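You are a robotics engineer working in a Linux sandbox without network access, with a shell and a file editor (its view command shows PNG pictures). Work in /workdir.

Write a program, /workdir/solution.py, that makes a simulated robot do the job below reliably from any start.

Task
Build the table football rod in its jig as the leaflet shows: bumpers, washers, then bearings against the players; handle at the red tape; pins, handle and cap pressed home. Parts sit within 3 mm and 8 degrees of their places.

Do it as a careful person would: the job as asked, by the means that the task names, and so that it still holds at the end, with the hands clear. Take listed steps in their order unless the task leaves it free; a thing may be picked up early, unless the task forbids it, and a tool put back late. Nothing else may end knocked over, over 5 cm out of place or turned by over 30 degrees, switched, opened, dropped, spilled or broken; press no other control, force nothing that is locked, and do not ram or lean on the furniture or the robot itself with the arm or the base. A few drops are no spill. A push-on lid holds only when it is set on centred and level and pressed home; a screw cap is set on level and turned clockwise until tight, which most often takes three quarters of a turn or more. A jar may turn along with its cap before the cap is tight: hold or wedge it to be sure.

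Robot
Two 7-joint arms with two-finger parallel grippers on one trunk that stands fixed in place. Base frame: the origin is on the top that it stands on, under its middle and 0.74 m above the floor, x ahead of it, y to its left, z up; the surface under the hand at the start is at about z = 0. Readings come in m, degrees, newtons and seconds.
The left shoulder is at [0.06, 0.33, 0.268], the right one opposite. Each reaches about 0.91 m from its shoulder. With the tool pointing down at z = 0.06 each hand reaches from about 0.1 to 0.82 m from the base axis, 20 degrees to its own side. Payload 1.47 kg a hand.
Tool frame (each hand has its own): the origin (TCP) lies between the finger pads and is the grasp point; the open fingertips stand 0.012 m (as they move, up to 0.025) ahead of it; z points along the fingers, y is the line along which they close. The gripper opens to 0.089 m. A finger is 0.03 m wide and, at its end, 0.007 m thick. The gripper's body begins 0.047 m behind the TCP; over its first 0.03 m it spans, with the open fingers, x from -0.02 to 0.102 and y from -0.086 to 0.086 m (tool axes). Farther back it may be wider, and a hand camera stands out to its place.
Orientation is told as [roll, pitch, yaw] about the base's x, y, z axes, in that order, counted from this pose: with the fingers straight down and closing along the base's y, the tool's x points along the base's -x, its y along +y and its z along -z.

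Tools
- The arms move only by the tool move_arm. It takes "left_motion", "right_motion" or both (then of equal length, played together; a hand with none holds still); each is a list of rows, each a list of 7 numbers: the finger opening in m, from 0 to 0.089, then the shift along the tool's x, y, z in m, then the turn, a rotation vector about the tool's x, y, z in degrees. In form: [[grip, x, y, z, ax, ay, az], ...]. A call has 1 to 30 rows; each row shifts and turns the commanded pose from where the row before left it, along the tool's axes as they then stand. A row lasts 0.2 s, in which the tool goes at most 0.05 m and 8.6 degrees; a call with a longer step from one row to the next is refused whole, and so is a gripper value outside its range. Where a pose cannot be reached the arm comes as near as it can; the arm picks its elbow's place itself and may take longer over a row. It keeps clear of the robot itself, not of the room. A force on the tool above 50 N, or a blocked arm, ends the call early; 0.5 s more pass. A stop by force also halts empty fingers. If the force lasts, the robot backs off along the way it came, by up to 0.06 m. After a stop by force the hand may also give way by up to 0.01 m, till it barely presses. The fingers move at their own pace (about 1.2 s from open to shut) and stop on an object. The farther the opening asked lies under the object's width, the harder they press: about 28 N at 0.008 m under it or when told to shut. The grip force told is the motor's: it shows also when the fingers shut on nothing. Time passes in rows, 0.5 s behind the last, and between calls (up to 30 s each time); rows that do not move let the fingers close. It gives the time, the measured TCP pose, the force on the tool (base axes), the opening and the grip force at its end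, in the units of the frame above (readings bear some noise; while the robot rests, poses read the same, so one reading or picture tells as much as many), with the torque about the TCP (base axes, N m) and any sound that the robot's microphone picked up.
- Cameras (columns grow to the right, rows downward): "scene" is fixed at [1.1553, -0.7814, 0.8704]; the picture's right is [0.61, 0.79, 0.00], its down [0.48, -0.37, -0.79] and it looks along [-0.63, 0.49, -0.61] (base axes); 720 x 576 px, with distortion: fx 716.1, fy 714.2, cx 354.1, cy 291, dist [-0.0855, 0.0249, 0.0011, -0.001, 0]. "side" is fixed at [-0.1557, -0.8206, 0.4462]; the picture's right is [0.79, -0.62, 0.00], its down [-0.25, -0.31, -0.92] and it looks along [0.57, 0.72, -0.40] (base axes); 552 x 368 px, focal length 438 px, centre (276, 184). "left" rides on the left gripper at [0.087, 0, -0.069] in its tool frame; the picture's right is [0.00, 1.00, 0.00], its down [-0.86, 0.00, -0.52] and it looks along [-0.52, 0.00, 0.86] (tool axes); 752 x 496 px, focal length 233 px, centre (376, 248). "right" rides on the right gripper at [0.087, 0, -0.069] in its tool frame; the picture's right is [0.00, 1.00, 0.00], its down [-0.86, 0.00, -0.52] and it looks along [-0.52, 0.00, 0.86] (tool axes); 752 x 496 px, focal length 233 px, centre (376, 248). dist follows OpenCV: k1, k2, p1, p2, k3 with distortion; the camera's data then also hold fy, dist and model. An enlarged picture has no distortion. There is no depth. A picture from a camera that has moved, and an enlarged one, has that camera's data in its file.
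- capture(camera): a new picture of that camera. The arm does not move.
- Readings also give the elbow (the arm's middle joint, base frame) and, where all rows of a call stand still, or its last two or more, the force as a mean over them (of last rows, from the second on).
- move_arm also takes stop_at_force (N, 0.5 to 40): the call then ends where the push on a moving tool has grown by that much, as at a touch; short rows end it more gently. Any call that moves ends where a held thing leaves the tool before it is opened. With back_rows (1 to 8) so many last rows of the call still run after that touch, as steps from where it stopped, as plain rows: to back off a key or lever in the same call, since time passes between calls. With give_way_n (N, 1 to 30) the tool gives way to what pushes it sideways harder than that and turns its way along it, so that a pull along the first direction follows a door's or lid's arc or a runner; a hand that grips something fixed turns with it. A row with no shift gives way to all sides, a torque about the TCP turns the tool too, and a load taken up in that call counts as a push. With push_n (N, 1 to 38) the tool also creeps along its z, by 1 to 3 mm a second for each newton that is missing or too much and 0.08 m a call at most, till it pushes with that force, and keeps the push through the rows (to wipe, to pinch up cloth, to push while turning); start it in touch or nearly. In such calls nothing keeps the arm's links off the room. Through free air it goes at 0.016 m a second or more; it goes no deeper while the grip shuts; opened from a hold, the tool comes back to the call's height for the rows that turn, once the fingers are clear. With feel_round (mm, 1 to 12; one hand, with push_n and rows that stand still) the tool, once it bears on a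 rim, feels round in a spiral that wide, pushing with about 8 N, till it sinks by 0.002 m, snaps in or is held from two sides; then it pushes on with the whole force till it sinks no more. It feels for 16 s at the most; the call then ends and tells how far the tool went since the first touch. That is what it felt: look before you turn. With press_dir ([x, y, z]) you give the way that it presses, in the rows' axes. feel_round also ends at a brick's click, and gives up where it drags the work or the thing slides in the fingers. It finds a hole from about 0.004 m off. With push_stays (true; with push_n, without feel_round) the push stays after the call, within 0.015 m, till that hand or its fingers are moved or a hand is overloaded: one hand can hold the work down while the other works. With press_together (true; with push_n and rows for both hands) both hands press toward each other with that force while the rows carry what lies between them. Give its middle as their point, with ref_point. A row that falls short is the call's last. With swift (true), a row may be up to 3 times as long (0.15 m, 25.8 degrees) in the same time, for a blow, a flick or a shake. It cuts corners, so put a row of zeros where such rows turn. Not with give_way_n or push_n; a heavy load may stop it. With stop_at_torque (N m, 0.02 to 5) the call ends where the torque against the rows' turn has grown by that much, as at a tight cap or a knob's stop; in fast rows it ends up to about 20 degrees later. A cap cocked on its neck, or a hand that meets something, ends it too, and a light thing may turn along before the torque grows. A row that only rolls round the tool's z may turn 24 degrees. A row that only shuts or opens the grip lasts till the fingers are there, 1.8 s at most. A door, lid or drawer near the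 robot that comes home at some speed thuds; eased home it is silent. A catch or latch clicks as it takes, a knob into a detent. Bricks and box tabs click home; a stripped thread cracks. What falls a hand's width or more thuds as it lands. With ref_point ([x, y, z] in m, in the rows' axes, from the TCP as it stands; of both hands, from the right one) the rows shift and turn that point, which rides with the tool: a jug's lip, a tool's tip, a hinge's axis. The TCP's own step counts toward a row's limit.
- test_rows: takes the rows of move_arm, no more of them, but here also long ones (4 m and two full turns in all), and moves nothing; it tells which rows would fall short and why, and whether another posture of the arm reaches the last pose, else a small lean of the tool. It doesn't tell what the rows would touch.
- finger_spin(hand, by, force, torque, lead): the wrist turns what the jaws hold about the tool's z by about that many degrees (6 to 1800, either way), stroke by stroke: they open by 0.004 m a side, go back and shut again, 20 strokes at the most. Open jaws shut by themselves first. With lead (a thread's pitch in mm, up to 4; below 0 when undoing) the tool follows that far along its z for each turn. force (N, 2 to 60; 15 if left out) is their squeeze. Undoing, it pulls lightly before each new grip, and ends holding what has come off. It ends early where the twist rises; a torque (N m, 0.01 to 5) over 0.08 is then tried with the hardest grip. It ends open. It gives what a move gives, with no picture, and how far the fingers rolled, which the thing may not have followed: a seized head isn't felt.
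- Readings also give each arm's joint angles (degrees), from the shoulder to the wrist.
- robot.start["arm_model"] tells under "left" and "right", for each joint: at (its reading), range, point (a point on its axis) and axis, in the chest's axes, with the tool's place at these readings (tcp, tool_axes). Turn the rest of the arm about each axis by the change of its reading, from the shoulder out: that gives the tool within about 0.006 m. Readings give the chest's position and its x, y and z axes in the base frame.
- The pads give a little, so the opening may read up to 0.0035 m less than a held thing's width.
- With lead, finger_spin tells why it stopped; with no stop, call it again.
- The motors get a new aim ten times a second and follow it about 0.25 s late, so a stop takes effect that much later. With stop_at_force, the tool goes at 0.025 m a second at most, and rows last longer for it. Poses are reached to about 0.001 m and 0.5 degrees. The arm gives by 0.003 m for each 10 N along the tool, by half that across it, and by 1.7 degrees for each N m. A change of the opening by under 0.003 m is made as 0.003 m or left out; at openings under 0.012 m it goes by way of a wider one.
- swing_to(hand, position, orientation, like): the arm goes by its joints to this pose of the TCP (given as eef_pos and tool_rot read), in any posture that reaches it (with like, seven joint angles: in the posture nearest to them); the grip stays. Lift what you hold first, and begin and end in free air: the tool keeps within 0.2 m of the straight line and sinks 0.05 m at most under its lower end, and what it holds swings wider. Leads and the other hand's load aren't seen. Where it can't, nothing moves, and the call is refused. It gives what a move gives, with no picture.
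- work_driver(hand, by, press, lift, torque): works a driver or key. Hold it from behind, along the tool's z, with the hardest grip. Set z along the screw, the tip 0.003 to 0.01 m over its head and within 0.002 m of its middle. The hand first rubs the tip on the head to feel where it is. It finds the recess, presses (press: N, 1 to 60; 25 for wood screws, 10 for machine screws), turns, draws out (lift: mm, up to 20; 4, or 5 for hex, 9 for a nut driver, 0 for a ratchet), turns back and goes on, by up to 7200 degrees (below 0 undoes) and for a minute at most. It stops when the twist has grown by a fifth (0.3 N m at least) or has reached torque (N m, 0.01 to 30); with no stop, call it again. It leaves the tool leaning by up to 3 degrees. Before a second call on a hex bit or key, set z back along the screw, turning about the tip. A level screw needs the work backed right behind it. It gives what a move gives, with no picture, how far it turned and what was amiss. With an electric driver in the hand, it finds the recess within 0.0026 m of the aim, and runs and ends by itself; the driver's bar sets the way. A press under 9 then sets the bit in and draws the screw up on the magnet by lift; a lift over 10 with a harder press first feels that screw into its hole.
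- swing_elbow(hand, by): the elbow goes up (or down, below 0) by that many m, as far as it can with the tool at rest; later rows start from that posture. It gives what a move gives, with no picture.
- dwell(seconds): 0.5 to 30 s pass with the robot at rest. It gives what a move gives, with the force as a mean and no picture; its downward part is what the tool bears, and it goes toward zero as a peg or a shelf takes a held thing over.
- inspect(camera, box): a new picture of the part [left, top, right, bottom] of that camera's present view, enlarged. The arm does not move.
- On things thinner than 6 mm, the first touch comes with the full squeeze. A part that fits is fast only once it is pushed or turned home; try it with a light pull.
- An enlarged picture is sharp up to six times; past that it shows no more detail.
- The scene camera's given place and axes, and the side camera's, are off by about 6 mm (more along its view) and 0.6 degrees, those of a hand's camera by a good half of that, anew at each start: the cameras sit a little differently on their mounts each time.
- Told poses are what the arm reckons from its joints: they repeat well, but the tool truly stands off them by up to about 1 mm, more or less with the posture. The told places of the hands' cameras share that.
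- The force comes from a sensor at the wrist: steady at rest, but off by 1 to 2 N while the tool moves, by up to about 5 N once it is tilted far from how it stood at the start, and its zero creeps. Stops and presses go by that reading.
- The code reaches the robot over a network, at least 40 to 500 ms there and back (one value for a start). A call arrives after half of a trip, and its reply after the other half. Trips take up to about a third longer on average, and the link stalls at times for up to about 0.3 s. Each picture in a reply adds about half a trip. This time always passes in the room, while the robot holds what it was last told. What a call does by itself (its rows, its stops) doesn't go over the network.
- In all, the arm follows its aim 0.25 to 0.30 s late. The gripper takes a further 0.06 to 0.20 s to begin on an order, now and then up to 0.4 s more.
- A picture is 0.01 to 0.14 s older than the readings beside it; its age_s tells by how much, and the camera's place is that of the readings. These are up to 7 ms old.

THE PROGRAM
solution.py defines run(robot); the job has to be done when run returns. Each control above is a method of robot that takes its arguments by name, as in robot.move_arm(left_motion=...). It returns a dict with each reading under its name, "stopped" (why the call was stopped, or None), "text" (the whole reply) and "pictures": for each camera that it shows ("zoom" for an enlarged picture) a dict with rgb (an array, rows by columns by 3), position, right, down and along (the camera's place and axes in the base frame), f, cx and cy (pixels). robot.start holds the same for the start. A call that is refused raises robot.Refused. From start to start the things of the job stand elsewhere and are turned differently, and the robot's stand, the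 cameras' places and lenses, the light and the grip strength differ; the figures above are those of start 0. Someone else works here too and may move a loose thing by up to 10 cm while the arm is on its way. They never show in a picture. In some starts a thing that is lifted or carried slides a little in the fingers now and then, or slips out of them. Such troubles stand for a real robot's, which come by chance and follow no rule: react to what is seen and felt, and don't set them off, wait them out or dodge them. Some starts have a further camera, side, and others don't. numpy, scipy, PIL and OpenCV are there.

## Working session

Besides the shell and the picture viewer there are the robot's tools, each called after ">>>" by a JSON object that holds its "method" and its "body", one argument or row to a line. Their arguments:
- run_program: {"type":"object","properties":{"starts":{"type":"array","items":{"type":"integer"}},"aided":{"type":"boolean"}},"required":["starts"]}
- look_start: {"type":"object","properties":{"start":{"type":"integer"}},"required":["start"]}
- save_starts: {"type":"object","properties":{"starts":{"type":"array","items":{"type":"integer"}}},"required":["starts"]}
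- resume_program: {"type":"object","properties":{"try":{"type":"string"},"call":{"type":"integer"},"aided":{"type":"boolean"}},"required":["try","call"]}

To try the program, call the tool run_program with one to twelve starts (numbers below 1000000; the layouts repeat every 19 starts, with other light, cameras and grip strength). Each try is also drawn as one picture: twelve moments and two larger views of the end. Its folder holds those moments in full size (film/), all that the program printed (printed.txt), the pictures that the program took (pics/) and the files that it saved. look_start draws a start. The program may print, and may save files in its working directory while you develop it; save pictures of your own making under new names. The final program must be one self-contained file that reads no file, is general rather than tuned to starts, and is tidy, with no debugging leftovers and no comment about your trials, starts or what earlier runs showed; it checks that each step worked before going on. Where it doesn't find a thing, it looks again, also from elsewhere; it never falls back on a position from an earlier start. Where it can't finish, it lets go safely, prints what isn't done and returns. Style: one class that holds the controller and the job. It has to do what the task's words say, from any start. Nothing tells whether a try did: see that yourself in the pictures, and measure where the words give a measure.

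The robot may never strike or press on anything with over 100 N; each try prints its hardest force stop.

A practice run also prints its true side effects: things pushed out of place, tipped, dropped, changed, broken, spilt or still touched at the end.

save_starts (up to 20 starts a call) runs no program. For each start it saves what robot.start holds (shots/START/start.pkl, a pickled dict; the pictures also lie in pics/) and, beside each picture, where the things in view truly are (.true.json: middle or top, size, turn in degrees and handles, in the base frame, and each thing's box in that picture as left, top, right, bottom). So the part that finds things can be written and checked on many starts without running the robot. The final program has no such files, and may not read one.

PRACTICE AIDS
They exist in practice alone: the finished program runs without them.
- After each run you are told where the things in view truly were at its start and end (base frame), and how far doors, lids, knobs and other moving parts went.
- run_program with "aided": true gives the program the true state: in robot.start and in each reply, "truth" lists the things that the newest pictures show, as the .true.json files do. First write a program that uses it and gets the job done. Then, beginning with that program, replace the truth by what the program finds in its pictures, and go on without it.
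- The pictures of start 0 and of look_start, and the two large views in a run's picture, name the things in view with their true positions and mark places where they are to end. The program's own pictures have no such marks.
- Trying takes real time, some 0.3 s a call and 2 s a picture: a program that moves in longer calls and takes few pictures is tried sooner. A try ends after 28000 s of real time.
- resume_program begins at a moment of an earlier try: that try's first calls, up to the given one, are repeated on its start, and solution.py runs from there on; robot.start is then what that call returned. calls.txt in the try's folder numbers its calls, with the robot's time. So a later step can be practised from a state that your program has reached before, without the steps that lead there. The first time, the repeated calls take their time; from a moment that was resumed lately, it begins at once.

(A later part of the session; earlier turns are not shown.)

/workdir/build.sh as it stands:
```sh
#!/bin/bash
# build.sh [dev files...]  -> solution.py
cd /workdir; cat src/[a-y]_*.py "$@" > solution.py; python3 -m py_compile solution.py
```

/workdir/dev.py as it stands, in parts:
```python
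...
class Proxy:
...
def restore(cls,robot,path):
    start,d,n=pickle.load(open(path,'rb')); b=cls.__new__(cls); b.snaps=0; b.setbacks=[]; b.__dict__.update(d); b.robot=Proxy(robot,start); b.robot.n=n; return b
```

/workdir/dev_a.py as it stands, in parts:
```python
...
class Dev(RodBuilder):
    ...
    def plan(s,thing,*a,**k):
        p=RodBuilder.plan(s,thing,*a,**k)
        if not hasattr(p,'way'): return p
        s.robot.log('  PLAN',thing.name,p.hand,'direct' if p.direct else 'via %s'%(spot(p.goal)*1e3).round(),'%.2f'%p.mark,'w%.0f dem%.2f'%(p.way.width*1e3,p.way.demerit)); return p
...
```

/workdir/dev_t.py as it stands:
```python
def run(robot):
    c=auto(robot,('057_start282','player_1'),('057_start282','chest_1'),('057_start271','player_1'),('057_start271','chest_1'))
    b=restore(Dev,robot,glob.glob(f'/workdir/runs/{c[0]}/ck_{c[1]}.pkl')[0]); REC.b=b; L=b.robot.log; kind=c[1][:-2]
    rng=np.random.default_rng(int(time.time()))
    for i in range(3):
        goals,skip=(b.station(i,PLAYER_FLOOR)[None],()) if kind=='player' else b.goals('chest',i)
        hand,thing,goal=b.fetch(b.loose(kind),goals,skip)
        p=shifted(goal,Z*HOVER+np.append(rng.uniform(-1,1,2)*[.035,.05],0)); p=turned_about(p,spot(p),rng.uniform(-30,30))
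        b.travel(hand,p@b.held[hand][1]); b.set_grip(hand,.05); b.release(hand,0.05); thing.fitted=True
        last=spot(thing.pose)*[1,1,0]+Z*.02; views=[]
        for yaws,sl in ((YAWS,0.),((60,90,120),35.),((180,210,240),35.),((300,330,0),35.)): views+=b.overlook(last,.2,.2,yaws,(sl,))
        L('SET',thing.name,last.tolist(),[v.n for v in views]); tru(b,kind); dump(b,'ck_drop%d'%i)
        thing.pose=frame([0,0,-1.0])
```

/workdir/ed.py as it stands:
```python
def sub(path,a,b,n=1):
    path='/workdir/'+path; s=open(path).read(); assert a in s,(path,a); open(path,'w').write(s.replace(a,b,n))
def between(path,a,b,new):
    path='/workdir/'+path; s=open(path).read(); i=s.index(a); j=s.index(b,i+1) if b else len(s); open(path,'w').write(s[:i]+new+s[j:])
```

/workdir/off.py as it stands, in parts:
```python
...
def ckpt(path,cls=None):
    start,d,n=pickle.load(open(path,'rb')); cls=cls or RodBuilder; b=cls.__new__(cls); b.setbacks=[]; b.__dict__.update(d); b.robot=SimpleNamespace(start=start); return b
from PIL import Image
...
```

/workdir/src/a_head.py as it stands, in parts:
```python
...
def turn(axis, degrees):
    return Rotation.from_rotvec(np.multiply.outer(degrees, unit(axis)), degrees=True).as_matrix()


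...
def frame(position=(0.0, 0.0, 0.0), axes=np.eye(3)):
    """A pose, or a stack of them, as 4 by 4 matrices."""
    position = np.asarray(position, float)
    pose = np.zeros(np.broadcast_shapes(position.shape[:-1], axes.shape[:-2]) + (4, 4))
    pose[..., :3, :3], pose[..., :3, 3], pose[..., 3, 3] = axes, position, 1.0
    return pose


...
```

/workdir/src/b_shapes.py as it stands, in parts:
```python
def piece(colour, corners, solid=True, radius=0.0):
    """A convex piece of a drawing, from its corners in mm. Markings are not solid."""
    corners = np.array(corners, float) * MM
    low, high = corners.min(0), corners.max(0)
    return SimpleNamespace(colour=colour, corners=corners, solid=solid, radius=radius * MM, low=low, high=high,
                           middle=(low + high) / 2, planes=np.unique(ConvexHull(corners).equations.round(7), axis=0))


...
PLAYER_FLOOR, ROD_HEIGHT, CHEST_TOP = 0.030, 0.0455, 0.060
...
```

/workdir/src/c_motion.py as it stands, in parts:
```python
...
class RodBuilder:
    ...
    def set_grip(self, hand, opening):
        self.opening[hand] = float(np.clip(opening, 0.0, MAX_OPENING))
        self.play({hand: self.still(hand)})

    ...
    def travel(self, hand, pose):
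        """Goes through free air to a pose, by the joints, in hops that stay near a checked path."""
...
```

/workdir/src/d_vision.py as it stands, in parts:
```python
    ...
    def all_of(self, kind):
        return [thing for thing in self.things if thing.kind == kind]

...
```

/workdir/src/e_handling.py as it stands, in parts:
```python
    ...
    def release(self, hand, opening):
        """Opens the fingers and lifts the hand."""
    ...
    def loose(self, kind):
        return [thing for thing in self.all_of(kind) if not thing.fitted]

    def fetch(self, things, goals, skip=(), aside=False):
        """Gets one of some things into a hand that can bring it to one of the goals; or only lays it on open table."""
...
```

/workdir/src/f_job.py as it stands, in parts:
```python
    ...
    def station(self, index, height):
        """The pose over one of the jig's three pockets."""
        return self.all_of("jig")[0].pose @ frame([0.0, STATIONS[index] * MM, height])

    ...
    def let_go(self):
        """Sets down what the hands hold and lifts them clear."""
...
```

>>> {"method": "resume_program", "body": {
  "try": "057_start282",
  "call": 289,
  "aided": true
}}

```text
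start 282: the program crashed; ended at 510 s after 0 calls; force stops 0; side effects: none; picture: runs/068_start282/film.png
truly, at the start (base frame, m): football player middle [0.412, 0.203, 0.013], turned 90.0 degrees; player chest middle [0.295, 0.187, 0.007], turned -29.0 degrees; football player middle [0.401, 0.28, 0.013], turned -97.0 degrees; player chest middle [0.414, -0.025, 0.007], turned 17.0 degrees; football player middle [0.406, 0.356, 0.013], turned -94.0 degrees; player chest middle [0.528, 0.197, 0.007], turned -154.0 degrees; player rod middle [0.188, -0.07, 0.022], turned 90.0 degrees; rod bumper middle [0.405, -0.27, 0.019], turned 90.0 degrees; rod bumper middle [0.473, -0.27, 0.019], turned 90.0 degrees; rod washer middle [0.405, -0.318, 0.021], turned 90.0 degrees; rod washer middle [0.473, -0.318, 0.021], turned 90.0 degrees; rod bearing middle [0.405, -0.366, 0.025], turned -126.0 degrees; rod bearing middle [0.473, -0.366, 0.025], turned -126.0 degrees; end cap middle [0.473, -0.439, 0.017], turned -90.0 degrees; push pin middle [0.383, -0.109, 0.004], turned 88.0 degrees; push pin middle [0.418, 0.039, 0.004], turned 138.0 degrees
truly, at the end (base frame, m): football player middle [0.296, -0.07, 0.043], turned -90.0 degrees; player chest middle [0.44, 0.12, 0.007], turned -90.0 degrees; football player middle [0.295, -0.24, 0.043], turned -90.0 degrees; player chest middle [0.414, -0.025, 0.007], turned 17.0 degrees; football player middle [0.296, 0.1, 0.043], turned -90.0 degrees; player chest middle [0.528, 0.197, 0.007], turned -154.0 degrees; player rod middle [0.31, -0.07, 0.046], turned 0.0 degrees; rod bumper middle [0.405, -0.27, 0.019], turned 90.0 degrees; rod bumper middle [0.473, -0.27, 0.019], turned 90.0 degrees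; rod washer middle [0.405, -0.318, 0.021], turned 90.0 degrees; rod washer middle [0.473, -0.318, 0.021], turned 90.0 degrees; rod bearing middle [0.405, -0.366, 0.025], turned -126.0 degrees; rod bearing middle [0.473, -0.366, 0.025], turned -126.0 degrees; end cap middle [0.473, -0.439, 0.017], turned -90.0 degrees; push pin middle [0.383, -0.109, 0.004], turned 88.0 degrees; push pin middle [0.418, 0.039, 0.004], turned 138.0 degrees
Traceback (most recent call last):
  File "solution.py", line 2102, in run
    hand,thing,goal=b.fetch(b.loose(kind),goals,skip)
                    ~~~~~~~^^^^^^^^^^^^^^^^^^^^^^^^^^
  File "solution.py", line 1546, in fetch
    plans = [self.plan(thing, goals, skip, aside) for thing in things]
             ~~~~~~~~~^^^^^^^^^^^^^^^^^^^^^^^^^^^
  File "solution.py", line 2041, in plan
    p=RodBuilder.plan(s,thing,*a,**k)
  File "solution.py", line 1352, in plan
    there = self.marks(thing, exact, goals, 0.004, skip)
  File "solution.py", line 1316, in marks
    low = self.rate(hand, tools, width + gap, (thing, *skip))
  File "solution.py", line 787, in rate
    free, (cloud, room) = self.arm_clearance(hand, angles[able], opening, skip), hand_cloud(opening)
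                          ~~~~~~~~~~~~~~~~~~^^^^^^^^^^^^^^^^^^^^^^^^^^^^^^^^^^^
  File "solution.py", line 779, in arm_clearance
    return np.min([self.clearance(clouds, room, skip), over_table, from_other], 0)
                   ~~~~~~~~~~~~~~^^^^^^^^^^^^^^^^^^^^
  File "solution.py", line 751, in clearance
    middle, half = placed(pose, part.middle), np.abs(pose[:3, :3]) @ (part.high - part.middle)
                                ^^^^^^^^^^^
AttributeError: 'types.SimpleNamespace' object has no attribute 'middle'
```

>>> {"method": "resume_program", "body": {
  "try": "057_start282",
  "call": 86,
  "aided": true
}}

```text
start 282: the program crashed; ended at 141 s after 0 calls; force stops 0; side effects: none; picture: runs/069_start282/film.png
truly, at the start (base frame, m): football player middle [0.412, 0.203, 0.013], turned 90.0 degrees; player chest middle [0.295, 0.187, 0.007], turned -29.0 degrees; football player middle [0.401, 0.28, 0.013], turned -97.0 degrees; player chest middle [0.414, -0.025, 0.007], turned 17.0 degrees; football player middle [0.406, 0.356, 0.013], turned -94.0 degrees; player chest middle [0.528, 0.197, 0.007], turned -154.0 degrees; player rod middle [0.188, -0.07, 0.022], turned 90.0 degrees; rod bumper middle [0.405, -0.27, 0.019], turned 90.0 degrees; rod bumper middle [0.473, -0.27, 0.019], turned 90.0 degrees; rod washer middle [0.405, -0.318, 0.021], turned 90.0 degrees; rod washer middle [0.473, -0.318, 0.021], turned 90.0 degrees; rod bearing middle [0.405, -0.366, 0.025], turned -126.0 degrees; rod bearing middle [0.473, -0.366, 0.025], turned -126.0 degrees; end cap middle [0.473, -0.439, 0.017], turned -90.0 degrees; push pin middle [0.383, -0.109, 0.004], turned 88.0 degrees; push pin middle [0.418, 0.039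, 0.004], turned 138.0 degrees
truly, at the end (base frame, m): football player middle [0.412, 0.203, 0.013], turned 90.0 degrees; player chest middle [0.44, 0.12, 0.007], turned -90.0 degrees; football player middle [0.401, 0.28, 0.013], turned -97.0 degrees; player chest middle [0.414, -0.025, 0.007], turned 17.0 degrees; football player middle [0.406, 0.356, 0.013], turned -94.0 degrees; player chest middle [0.528, 0.197, 0.007], turned -154.0 degrees; player rod middle [0.188, -0.07, 0.022], turned 90.0 degrees; rod bumper middle [0.405, -0.27, 0.019], turned 90.0 degrees; rod bumper middle [0.473, -0.27, 0.019], turned 90.0 degrees; rod washer middle [0.405, -0.318, 0.021], turned 90.0 degrees; rod washer middle [0.473, -0.318, 0.021], turned 90.0 degrees; rod bearing middle [0.405, -0.366, 0.025], turned -126.0 degrees; rod bearing middle [0.473, -0.366, 0.025], turned -126.0 degrees; end cap middle [0.473, -0.439, 0.017], turned -90.0 degrees; push pin middle [0.383, -0.109, 0.004], turned 88.0 degrees; push pin middle [0.418, 0.039, 0.004], turned 138.0 degrees
Traceback (most recent call last):
  File "solution.py", line 2102, in run
    hand,thing,goal=b.fetch(b.loose(kind),goals,skip)
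                    ~~~~~~~^^^^^^^^^^^^^^^^^^^^^^^^^^
  File "solution.py", line 1546, in fetch
    plans = [self.plan(thing, goals, skip, aside) for thing in things]
             ~~~~~~~~~^^^^^^^^^^^^^^^^^^^^^^^^^^^
  File "solution.py", line 2041, in plan
    p=RodBuilder.plan(s,thing,*a,**k)
  File "solution.py", line 1352, in plan
    there = self.marks(thing, exact, goals, 0.004, skip)
  File "solution.py", line 1316, in marks
    low = self.rate(hand, tools, width + gap, (thing, *skip))
  File "solution.py", line 787, in rate
    free, (cloud, room) = self.arm_clearance(hand, angles[able], opening, skip), hand_cloud(opening)
                          ~~~~~~~~~~~~~~~~~~^^^^^^^^^^^^^^^^^^^^^^^^^^^^^^^^^^^
  File "solution.py", line 779, in arm_clearance
    return np.min([self.clearance(clouds, room, skip), over_table, from_other], 0)
                   ~~~~~~~~~~~~~~^^^^^^^^^^^^^^^^^^^^
  File "solution.py", line 751, in clearance
    middle, half = placed(pose, part.middle), np.abs(pose[:3, :3]) @ (part.high - part.middle)
                                ^^^^^^^^^^^
AttributeError: 'types.SimpleNamespace' object has no attribute 'middle'
```

```bash
cd /workdir && python3 - <<'EOF'
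from ed import *
fix='b.walls=[(p,piece(q.colour,q.corners*1e3)) for p,q in b.walls]; '
sub('dev.py','b.robot=Proxy(robot,start);',fix+'b.robot=Proxy(robot,start);')
sub('off.py','b.robot=SimpleNamespace(start=start); return b',fix+'b.robot=SimpleNamespace(start=start); return b')
sub('dev_t.py','''    for i in range(3):
        goals,skip=(b.station(i,PLAYER_FLOOR)[None],()) if kind=='player' else b.goals('chest',i)
''','''    for n,kind in enumerate(['player']*3 if kind=='player' else ['chest']*3+['pin','pin','washer','bumper']):
        i=n%3; goals,skip=(b.station(i,PLAYER_FLOOR)[None],()) if kind=='player' else b.goals('chest',i)
        if n>2: goals=b.station(i,.06)@frame(axes=turn(Z,np.arange(0,360,30.)))
''')
sub('dev_t.py',"'ck_drop%d'%i","'ck_drop%d'%n")
EOF
./build.sh dev.py dev_a.py dev_t.py; python3 - <<'EOF'
from off import *
b=ckpt('runs/057_start282/ck_chest_1.pkl'); print(b.plan(b.all_of('chest')[0],*b.goals('chest',0)).mark)
EOF
```

```text
1.2
```

>>> {"method": "resume_program", "body": {
  "try": "057_start282",
  "call": 289,
  "aided": true
}}

```text
start 282: the program crashed; ended at 554 s after 25 calls; force stops 0; side effects: none; picture: runs/070_start282/film.png
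truly, at the start (base frame, m): football player middle [0.412, 0.203, 0.013], turned 90.0 degrees; player chest middle [0.295, 0.187, 0.007], turned -29.0 degrees; football player middle [0.401, 0.28, 0.013], turned -97.0 degrees; player chest middle [0.414, -0.025, 0.007], turned 17.0 degrees; football player middle [0.406, 0.356, 0.013], turned -94.0 degrees; player chest middle [0.528, 0.197, 0.007], turned -154.0 degrees; player rod middle [0.188, -0.07, 0.022], turned 90.0 degrees; rod bumper middle [0.405, -0.27, 0.019], turned 90.0 degrees; rod bumper middle [0.473, -0.27, 0.019], turned 90.0 degrees; rod washer middle [0.405, -0.318, 0.021], turned 90.0 degrees; rod washer middle [0.473, -0.318, 0.021], turned 90.0 degrees; rod bearing middle [0.405, -0.366, 0.025], turned -126.0 degrees; rod bearing middle [0.473, -0.366, 0.025], turned -126.0 degrees; end cap middle [0.473, -0.439, 0.017], turned -90.0 degrees; push pin middle [0.383, -0.109, 0.004], turned 88.0 degrees; push pin middle [0.418, 0.039, 0.004], turned 138.0 degrees
truly, at the end (base frame, m): football player middle [0.296, -0.07, 0.043], turned -90.0 degrees; player chest middle [0.44, 0.12, 0.007], turned -90.0 degrees; football player middle [0.295, -0.24, 0.043], turned -90.0 degrees; player chest middle [0.414, -0.025, 0.007], turned 17.0 degrees; football player middle [0.296, 0.1, 0.043], turned -90.0 degrees; player chest middle [0.356, -0.131, 0.019], turned -74.0 degrees; player rod middle [0.31, -0.07, 0.046], turned 0.0 degrees; rod bumper middle [0.405, -0.27, 0.019], turned 90.0 degrees; rod bumper middle [0.473, -0.27, 0.019], turned 90.0 degrees; rod washer middle [0.405, -0.318, 0.021], turned 90.0 degrees; rod washer middle [0.473, -0.318, 0.021], turned 90.0 degrees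; rod bearing middle [0.405, -0.366, 0.025], turned -126.0 degrees; rod bearing middle [0.473, -0.366, 0.025], turned -126.0 degrees; end cap middle [0.473, -0.439, 0.017], turned -90.0 degrees; push pin middle [0.382, -0.109, 0.004], turned 88.0 degrees; push pin middle [0.418, 0.039, 0.004], turned 138.0 degrees
Traceback (most recent call last):
  File "solution.py", line 2105, in run
    b.travel(hand,p@b.held[hand][1]); b.set_grip(hand,.05); b.release(hand,0.05); thing.fitted=True
                                      ~~~~~~~~~~^^^^^^^^^^
  File "solution.py", line 887, in set_grip
    self.play({hand: self.still(hand)})
    ~~~~~~~~~^^^^^^^^^^^^^^^^^^^^^^^^^^
  File "solution.py", line 834, in play
    self.mind_hold()
    ~~~~~~~~~~~~~~^^
  File "solution.py", line 696, in mind_hold
    raise Lost(thing)
<run_path>.Lost: namespace(name='chest 1', kind='chest', pose=array([[ 0.9996, -0.0297, -0.0017,  0.3391],
       [ 0.0297,  0.9996, -0.0018, -0.2313],
       [ 0.0017,  0.0017,  1.    ,  0.0961],
       [ 0.    ,  0.    ,  0.    ,  1.    ]]), fitted=False, doubtful=False)
```

>>> {"method": "resume_program", "body": {
  "try": "057_start282",
  "call": 86,
  "aided": true
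}}

```text
start 282: the program crashed; ended at 188 s after 27 calls; force stops 0; side effects: none; picture: runs/071_start282/film.png
truly, at the start (base frame, m): football player middle [0.412, 0.203, 0.013], turned 90.0 degrees; player chest middle [0.295, 0.187, 0.007], turned -29.0 degrees; football player middle [0.401, 0.28, 0.013], turned -97.0 degrees; player chest middle [0.414, -0.025, 0.007], turned 17.0 degrees; football player middle [0.406, 0.356, 0.013], turned -94.0 degrees; player chest middle [0.528, 0.197, 0.007], turned -154.0 degrees; player rod middle [0.188, -0.07, 0.022], turned 90.0 degrees; rod bumper middle [0.405, -0.27, 0.019], turned 90.0 degrees; rod bumper middle [0.473, -0.27, 0.019], turned 90.0 degrees; rod washer middle [0.405, -0.318, 0.021], turned 90.0 degrees; rod washer middle [0.473, -0.318, 0.021], turned 90.0 degrees; rod bearing middle [0.405, -0.366, 0.025], turned -126.0 degrees; rod bearing middle [0.473, -0.366, 0.025], turned -126.0 degrees; end cap middle [0.473, -0.439, 0.017], turned -90.0 degrees; push pin middle [0.383, -0.109, 0.004], turned 88.0 degrees; push pin middle [0.418, 0.039, 0.004], turned 138.0 degrees
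truly, at the end (base frame, m): football player middle [0.412, 0.203, 0.013], turned 90.0 degrees; player chest middle [0.44, 0.12, 0.007], turned -90.0 degrees; football player middle [0.315, -0.187, 0.025], turned -113.0 degrees; player chest middle [0.414, -0.025, 0.007], turned 17.0 degrees; football player middle [0.406, 0.356, 0.013], turned -94.0 degrees; player chest middle [0.528, 0.197, 0.007], turned -154.0 degrees; player rod middle [0.188, -0.07, 0.022], turned 90.0 degrees; rod bumper middle [0.405, -0.27, 0.019], turned 90.0 degrees; rod bumper middle [0.473, -0.27, 0.019], turned 90.0 degrees; rod washer middle [0.405, -0.318, 0.021], turned 90.0 degrees; rod washer middle [0.473, -0.318, 0.021], turned 90.0 degrees; rod bearing middle [0.405, -0.366, 0.025], turned -126.0 degrees; rod bearing middle [0.473, -0.366, 0.025], turned -126.0 degrees; end cap middle [0.473, -0.439, 0.017], turned -90.0 degrees; push pin middle [0.383, -0.109, 0.004], turned 88.0 degrees; push pin middle [0.418, 0.039, 0.004], turned 138.0 degrees
Traceback (most recent call last):
  File "solution.py", line 2105, in run
    b.travel(hand,p@b.held[hand][1]); b.set_grip(hand,.05); b.release(hand,0.05); thing.fitted=True
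                                      ~~~~~~~~~~^^^^^^^^^^
  File "solution.py", line 887, in set_grip
    self.play({hand: self.still(hand)})
    ~~~~~~~~~^^^^^^^^^^^^^^^^^^^^^^^^^^
  File "solution.py", line 834, in play
    self.mind_hold()
    ~~~~~~~~~~~~~~^^
  File "solution.py", line 696, in mind_hold
    raise Lost(thing)
<run_path>.Lost: namespace(name='player 2', kind='player', pose=array([[ 0.9259,  0.3778, -0.0013,  0.327 ],
       [-0.3778,  0.9259, -0.0032, -0.1917],
       [-0.    ,  0.0035,  1.    ,  0.0793],
       [ 0.    ,  0.    ,  0.    ,  1.    ]]), fitted=False, doubtful=False)
```

```bash
cd /workdir && python3 - <<'EOF'
from ed import *
sub('dev_t.py','b.set_grip(hand,.05); b.release(hand,0.05)','b.release(hand,0.06)')
sub('dev_t.py','''        hand,thing,goal=b.fetch(b.loose(kind),goals,skip)
''','''        try: hand,thing,goal=b.fetch(b.loose(kind),goals,skip)
        except Exception as e: print(kind,repr(e)[:50]); b.let_go(); continue
''')
sub('dev_t.py','''        b.travel(hand,p@b.held[hand][1]); b.release''','''        try: b.travel(hand,p@b.held[hand][1])
        except Lost: pass
        b.release''')
EOF
./build.sh dev.py dev_a.py dev_t.py
```

```text
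(no output)
```

>>> {"method": "resume_program", "body": {
  "try": "057_start282",
  "call": 289,
  "aided": true
}}

```text
start 282: the program crashed; ended at 559 s after 30 calls; force stops 0; side effects: none; picture: runs/072_start282/film.png
truly, at the start (base frame, m): football player middle [0.412, 0.203, 0.013], turned 90.0 degrees; player chest middle [0.295, 0.187, 0.007], turned -29.0 degrees; football player middle [0.401, 0.28, 0.013], turned -97.0 degrees; player chest middle [0.414, -0.025, 0.007], turned 17.0 degrees; football player middle [0.406, 0.356, 0.013], turned -94.0 degrees; player chest middle [0.528, 0.197, 0.007], turned -154.0 degrees; player rod middle [0.188, -0.07, 0.022], turned 90.0 degrees; rod bumper middle [0.405, -0.27, 0.019], turned 90.0 degrees; rod bumper middle [0.473, -0.27, 0.019], turned 90.0 degrees; rod washer middle [0.405, -0.318, 0.021], turned 90.0 degrees; rod washer middle [0.473, -0.318, 0.021], turned 90.0 degrees; rod bearing middle [0.405, -0.366, 0.025], turned -126.0 degrees; rod bearing middle [0.473, -0.366, 0.025], turned -126.0 degrees; end cap middle [0.473, -0.439, 0.017], turned -90.0 degrees; push pin middle [0.383, -0.109, 0.004], turned 88.0 degrees; push pin middle [0.418, 0.039, 0.004], turned 138.0 degrees
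truly, at the end (base frame, m): football player middle [0.296, -0.07, 0.043], turned -90.0 degrees; player chest middle [0.44, 0.12, 0.007], turned -90.0 degrees; football player middle [0.295, -0.24, 0.043], turned -90.0 degrees; player chest middle [0.414, -0.025, 0.007], turned 17.0 degrees; football player middle [0.296, 0.1, 0.043], turned -90.0 degrees; player chest middle [0.262, -0.173, 0.019], turned -92.0 degrees; player rod middle [0.31, -0.07, 0.046], turned 0.0 degrees; rod bumper middle [0.405, -0.27, 0.019], turned 90.0 degrees; rod bumper middle [0.473, -0.27, 0.019], turned 90.0 degrees; rod washer middle [0.405, -0.318, 0.021], turned 90.0 degrees; rod washer middle [0.473, -0.318, 0.021], turned 90.0 degrees; rod bearing middle [0.405, -0.366, 0.025], turned -126.0 degrees; rod bearing middle [0.473, -0.366, 0.025], turned -126.0 degrees; end cap middle [0.473, -0.439, 0.017], turned -90.0 degrees; push pin middle [0.383, -0.109, 0.004], turned 88.0 degrees; push pin middle [0.418, 0.039, 0.004], turned 138.0 degrees
Traceback (most recent call last):
  File "solution.py", line 2108, in run
    b.release(hand,0.06); thing.fitted=True
    ~~~~~~~~~^^^^^^^^^^^
  File "solution.py", line 1407, in release
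    self.shift(hand, Z * (HOVER - 0.015))
    ~~~~~~~~~~^^^^^^^^^^^^^^^^^^^^^^^^^^^
  File "solution.py", line 852, in shift
    return self.move(hand, shifted(self.aim[hand], offset), **options)
           ~~~~~~~~~^^^^^^^^^^^^^^^^^^^^^^^^^^^^^^^^^^^^^^^^^^^^^^^^^^
  File "solution.py", line 849, in move
    return self.move_all({hand: pose}, step, **options)
           ~~~~~~~~~~~~~^^^^^^^^^^^^^^^^^^^^^^^^^^^^^^^
  File "solution.py", line 845, in move_all
    return self.play({hand: self.rows(hand, pose, step, count) + self.still(hand, rest) for hand, pose in poses.items()},
           ~~~~~~~~~^^^^^^^^^^^^^^^^^^^^^^^^^^^^^^^^^^^^^^^^^^^^^^^^^^^^^^^^^^^^^^^^^^^^^^^^^^^^^^^^^^^^^^^^^^^^^^^^^^^^^
  File "solution.py", line 837, in play
    raise Blocked("a pose is out of reach")
<run_path>.Blocked: a pose is out of reach
```

>>> {"method": "resume_program", "body": {
  "try": "057_start282",
  "call": 86,
  "aided": true
}}

```text
start 282: the program ran to its end; ended at 367 s after 146 calls; force stops 0; side effects: none; picture: runs/073_start282/film.png
truly, at the start (base frame, m): football player middle [0.412, 0.203, 0.013], turned 90.0 degrees; player chest middle [0.295, 0.187, 0.007], turned -29.0 degrees; football player middle [0.401, 0.28, 0.013], turned -97.0 degrees; player chest middle [0.414, -0.025, 0.007], turned 17.0 degrees; football player middle [0.406, 0.356, 0.013], turned -94.0 degrees; player chest middle [0.528, 0.197, 0.007], turned -154.0 degrees; player rod middle [0.188, -0.07, 0.022], turned 90.0 degrees; rod bumper middle [0.405, -0.27, 0.019], turned 90.0 degrees; rod bumper middle [0.473, -0.27, 0.019], turned 90.0 degrees; rod washer middle [0.405, -0.318, 0.021], turned 90.0 degrees; rod washer middle [0.473,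 -0.318, 0.021], turned 90.0 degrees; rod bearing middle [0.405, -0.366, 0.025], turned -126.0 degrees; rod bearing middle [0.473, -0.366, 0.025], turned -126.0 degrees; end cap middle [0.473, -0.439, 0.017], turned -90.0 degrees; push pin middle [0.383, -0.109, 0.004], turned 88.0 degrees; push pin middle [0.418, 0.039, 0.004], turned 138.0 degrees
truly, at the end (base frame, m): football player middle [0.246, -0.078, 0.026], turned -82.0 degrees; player chest middle [0.44, 0.12, 0.007], turned -90.0 degrees; football player middle [0.259, -0.159, 0.024], turned 131.0 degrees; player chest middle [0.414, -0.025, 0.007], turned 17.0 degrees; football player middle [0.266, -0.013, 0.025], turned -92.0 degrees; player chest middle [0.528, 0.197, 0.007], turned -154.0 degrees; player rod middle [0.188, -0.07, 0.022], turned 0.0 degrees; rod bumper middle [0.405, -0.27, 0.019], turned 90.0 degrees; rod bumper middle [0.473, -0.27, 0.019], turned 90.0 degrees; rod washer middle [0.405, -0.318, 0.021], turned 90.0 degrees; rod washer middle [0.473, -0.318, 0.021], turned 90.0 degrees; rod bearing middle [0.405, -0.366, 0.025], turned -126.0 degrees; rod bearing middle [0.473, -0.366, 0.025], turned -126.0 degrees; end cap middle [0.473, -0.439, 0.017], turned -90.0 degrees; push pin middle [0.383, -0.109, 0.004], turned 88.0 degrees; push pin middle [0.418, 0.039, 0.004], turned 138.0 degrees
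```

```bash
cd /workdir; grep -h -A1 '^SET' runs/07[23]*/log.txt | grep -v '^--' | sed 's/football //g; s/player chest/chest/g; s/\([0-9]\.[0-9][0-9][0-9]\)[0-9]*/\1/g' | cut -c1-220
```

```text
SET player 2 [0.282, -0.212, 0.02] [24, 25, 26, 27]
TRUTH ('player', [0.412, 0.203, 0.013], 90.0, 0) ('chest', [0.44, 0.12, 0.007], -90.0, 0) ('player', [0.259, -0.159, 0.024], 131.0, 179) ('chest', [0.414, -0.025, 0.007], 17.0, 0) ('player', [0.406, 0.356, 0.013], -94.0,
SET player 1 [0.293, -0.076, 0.02] [29, 30, 31, 32]
TRUTH ('player', [0.247, -0.076, 0.026], -78.0, 22) ('chest', [0.44, 0.12, 0.007], -90.0, 0) ('player', [0.259, -0.159, 0.024], 131.0, 179) ('chest', [0.414, -0.025, 0.007], 17.0, 0) ('player', [0.406, 0.356, 0.013], -94
SET player 3 [0.295, 0.071, 0.02] [34, 35, 36, 37]
TRUTH ('player', [0.246, -0.078, 0.026], -82.0, 23) ('chest', [0.44, 0.12, 0.007], -90.0, 0) ('player', [0.259, -0.159, 0.024], 131.0, 179) ('chest', [0.414, -0.025, 0.007], 17.0, 0) ('player', [0.266, -0.013, 0.025], -9
```

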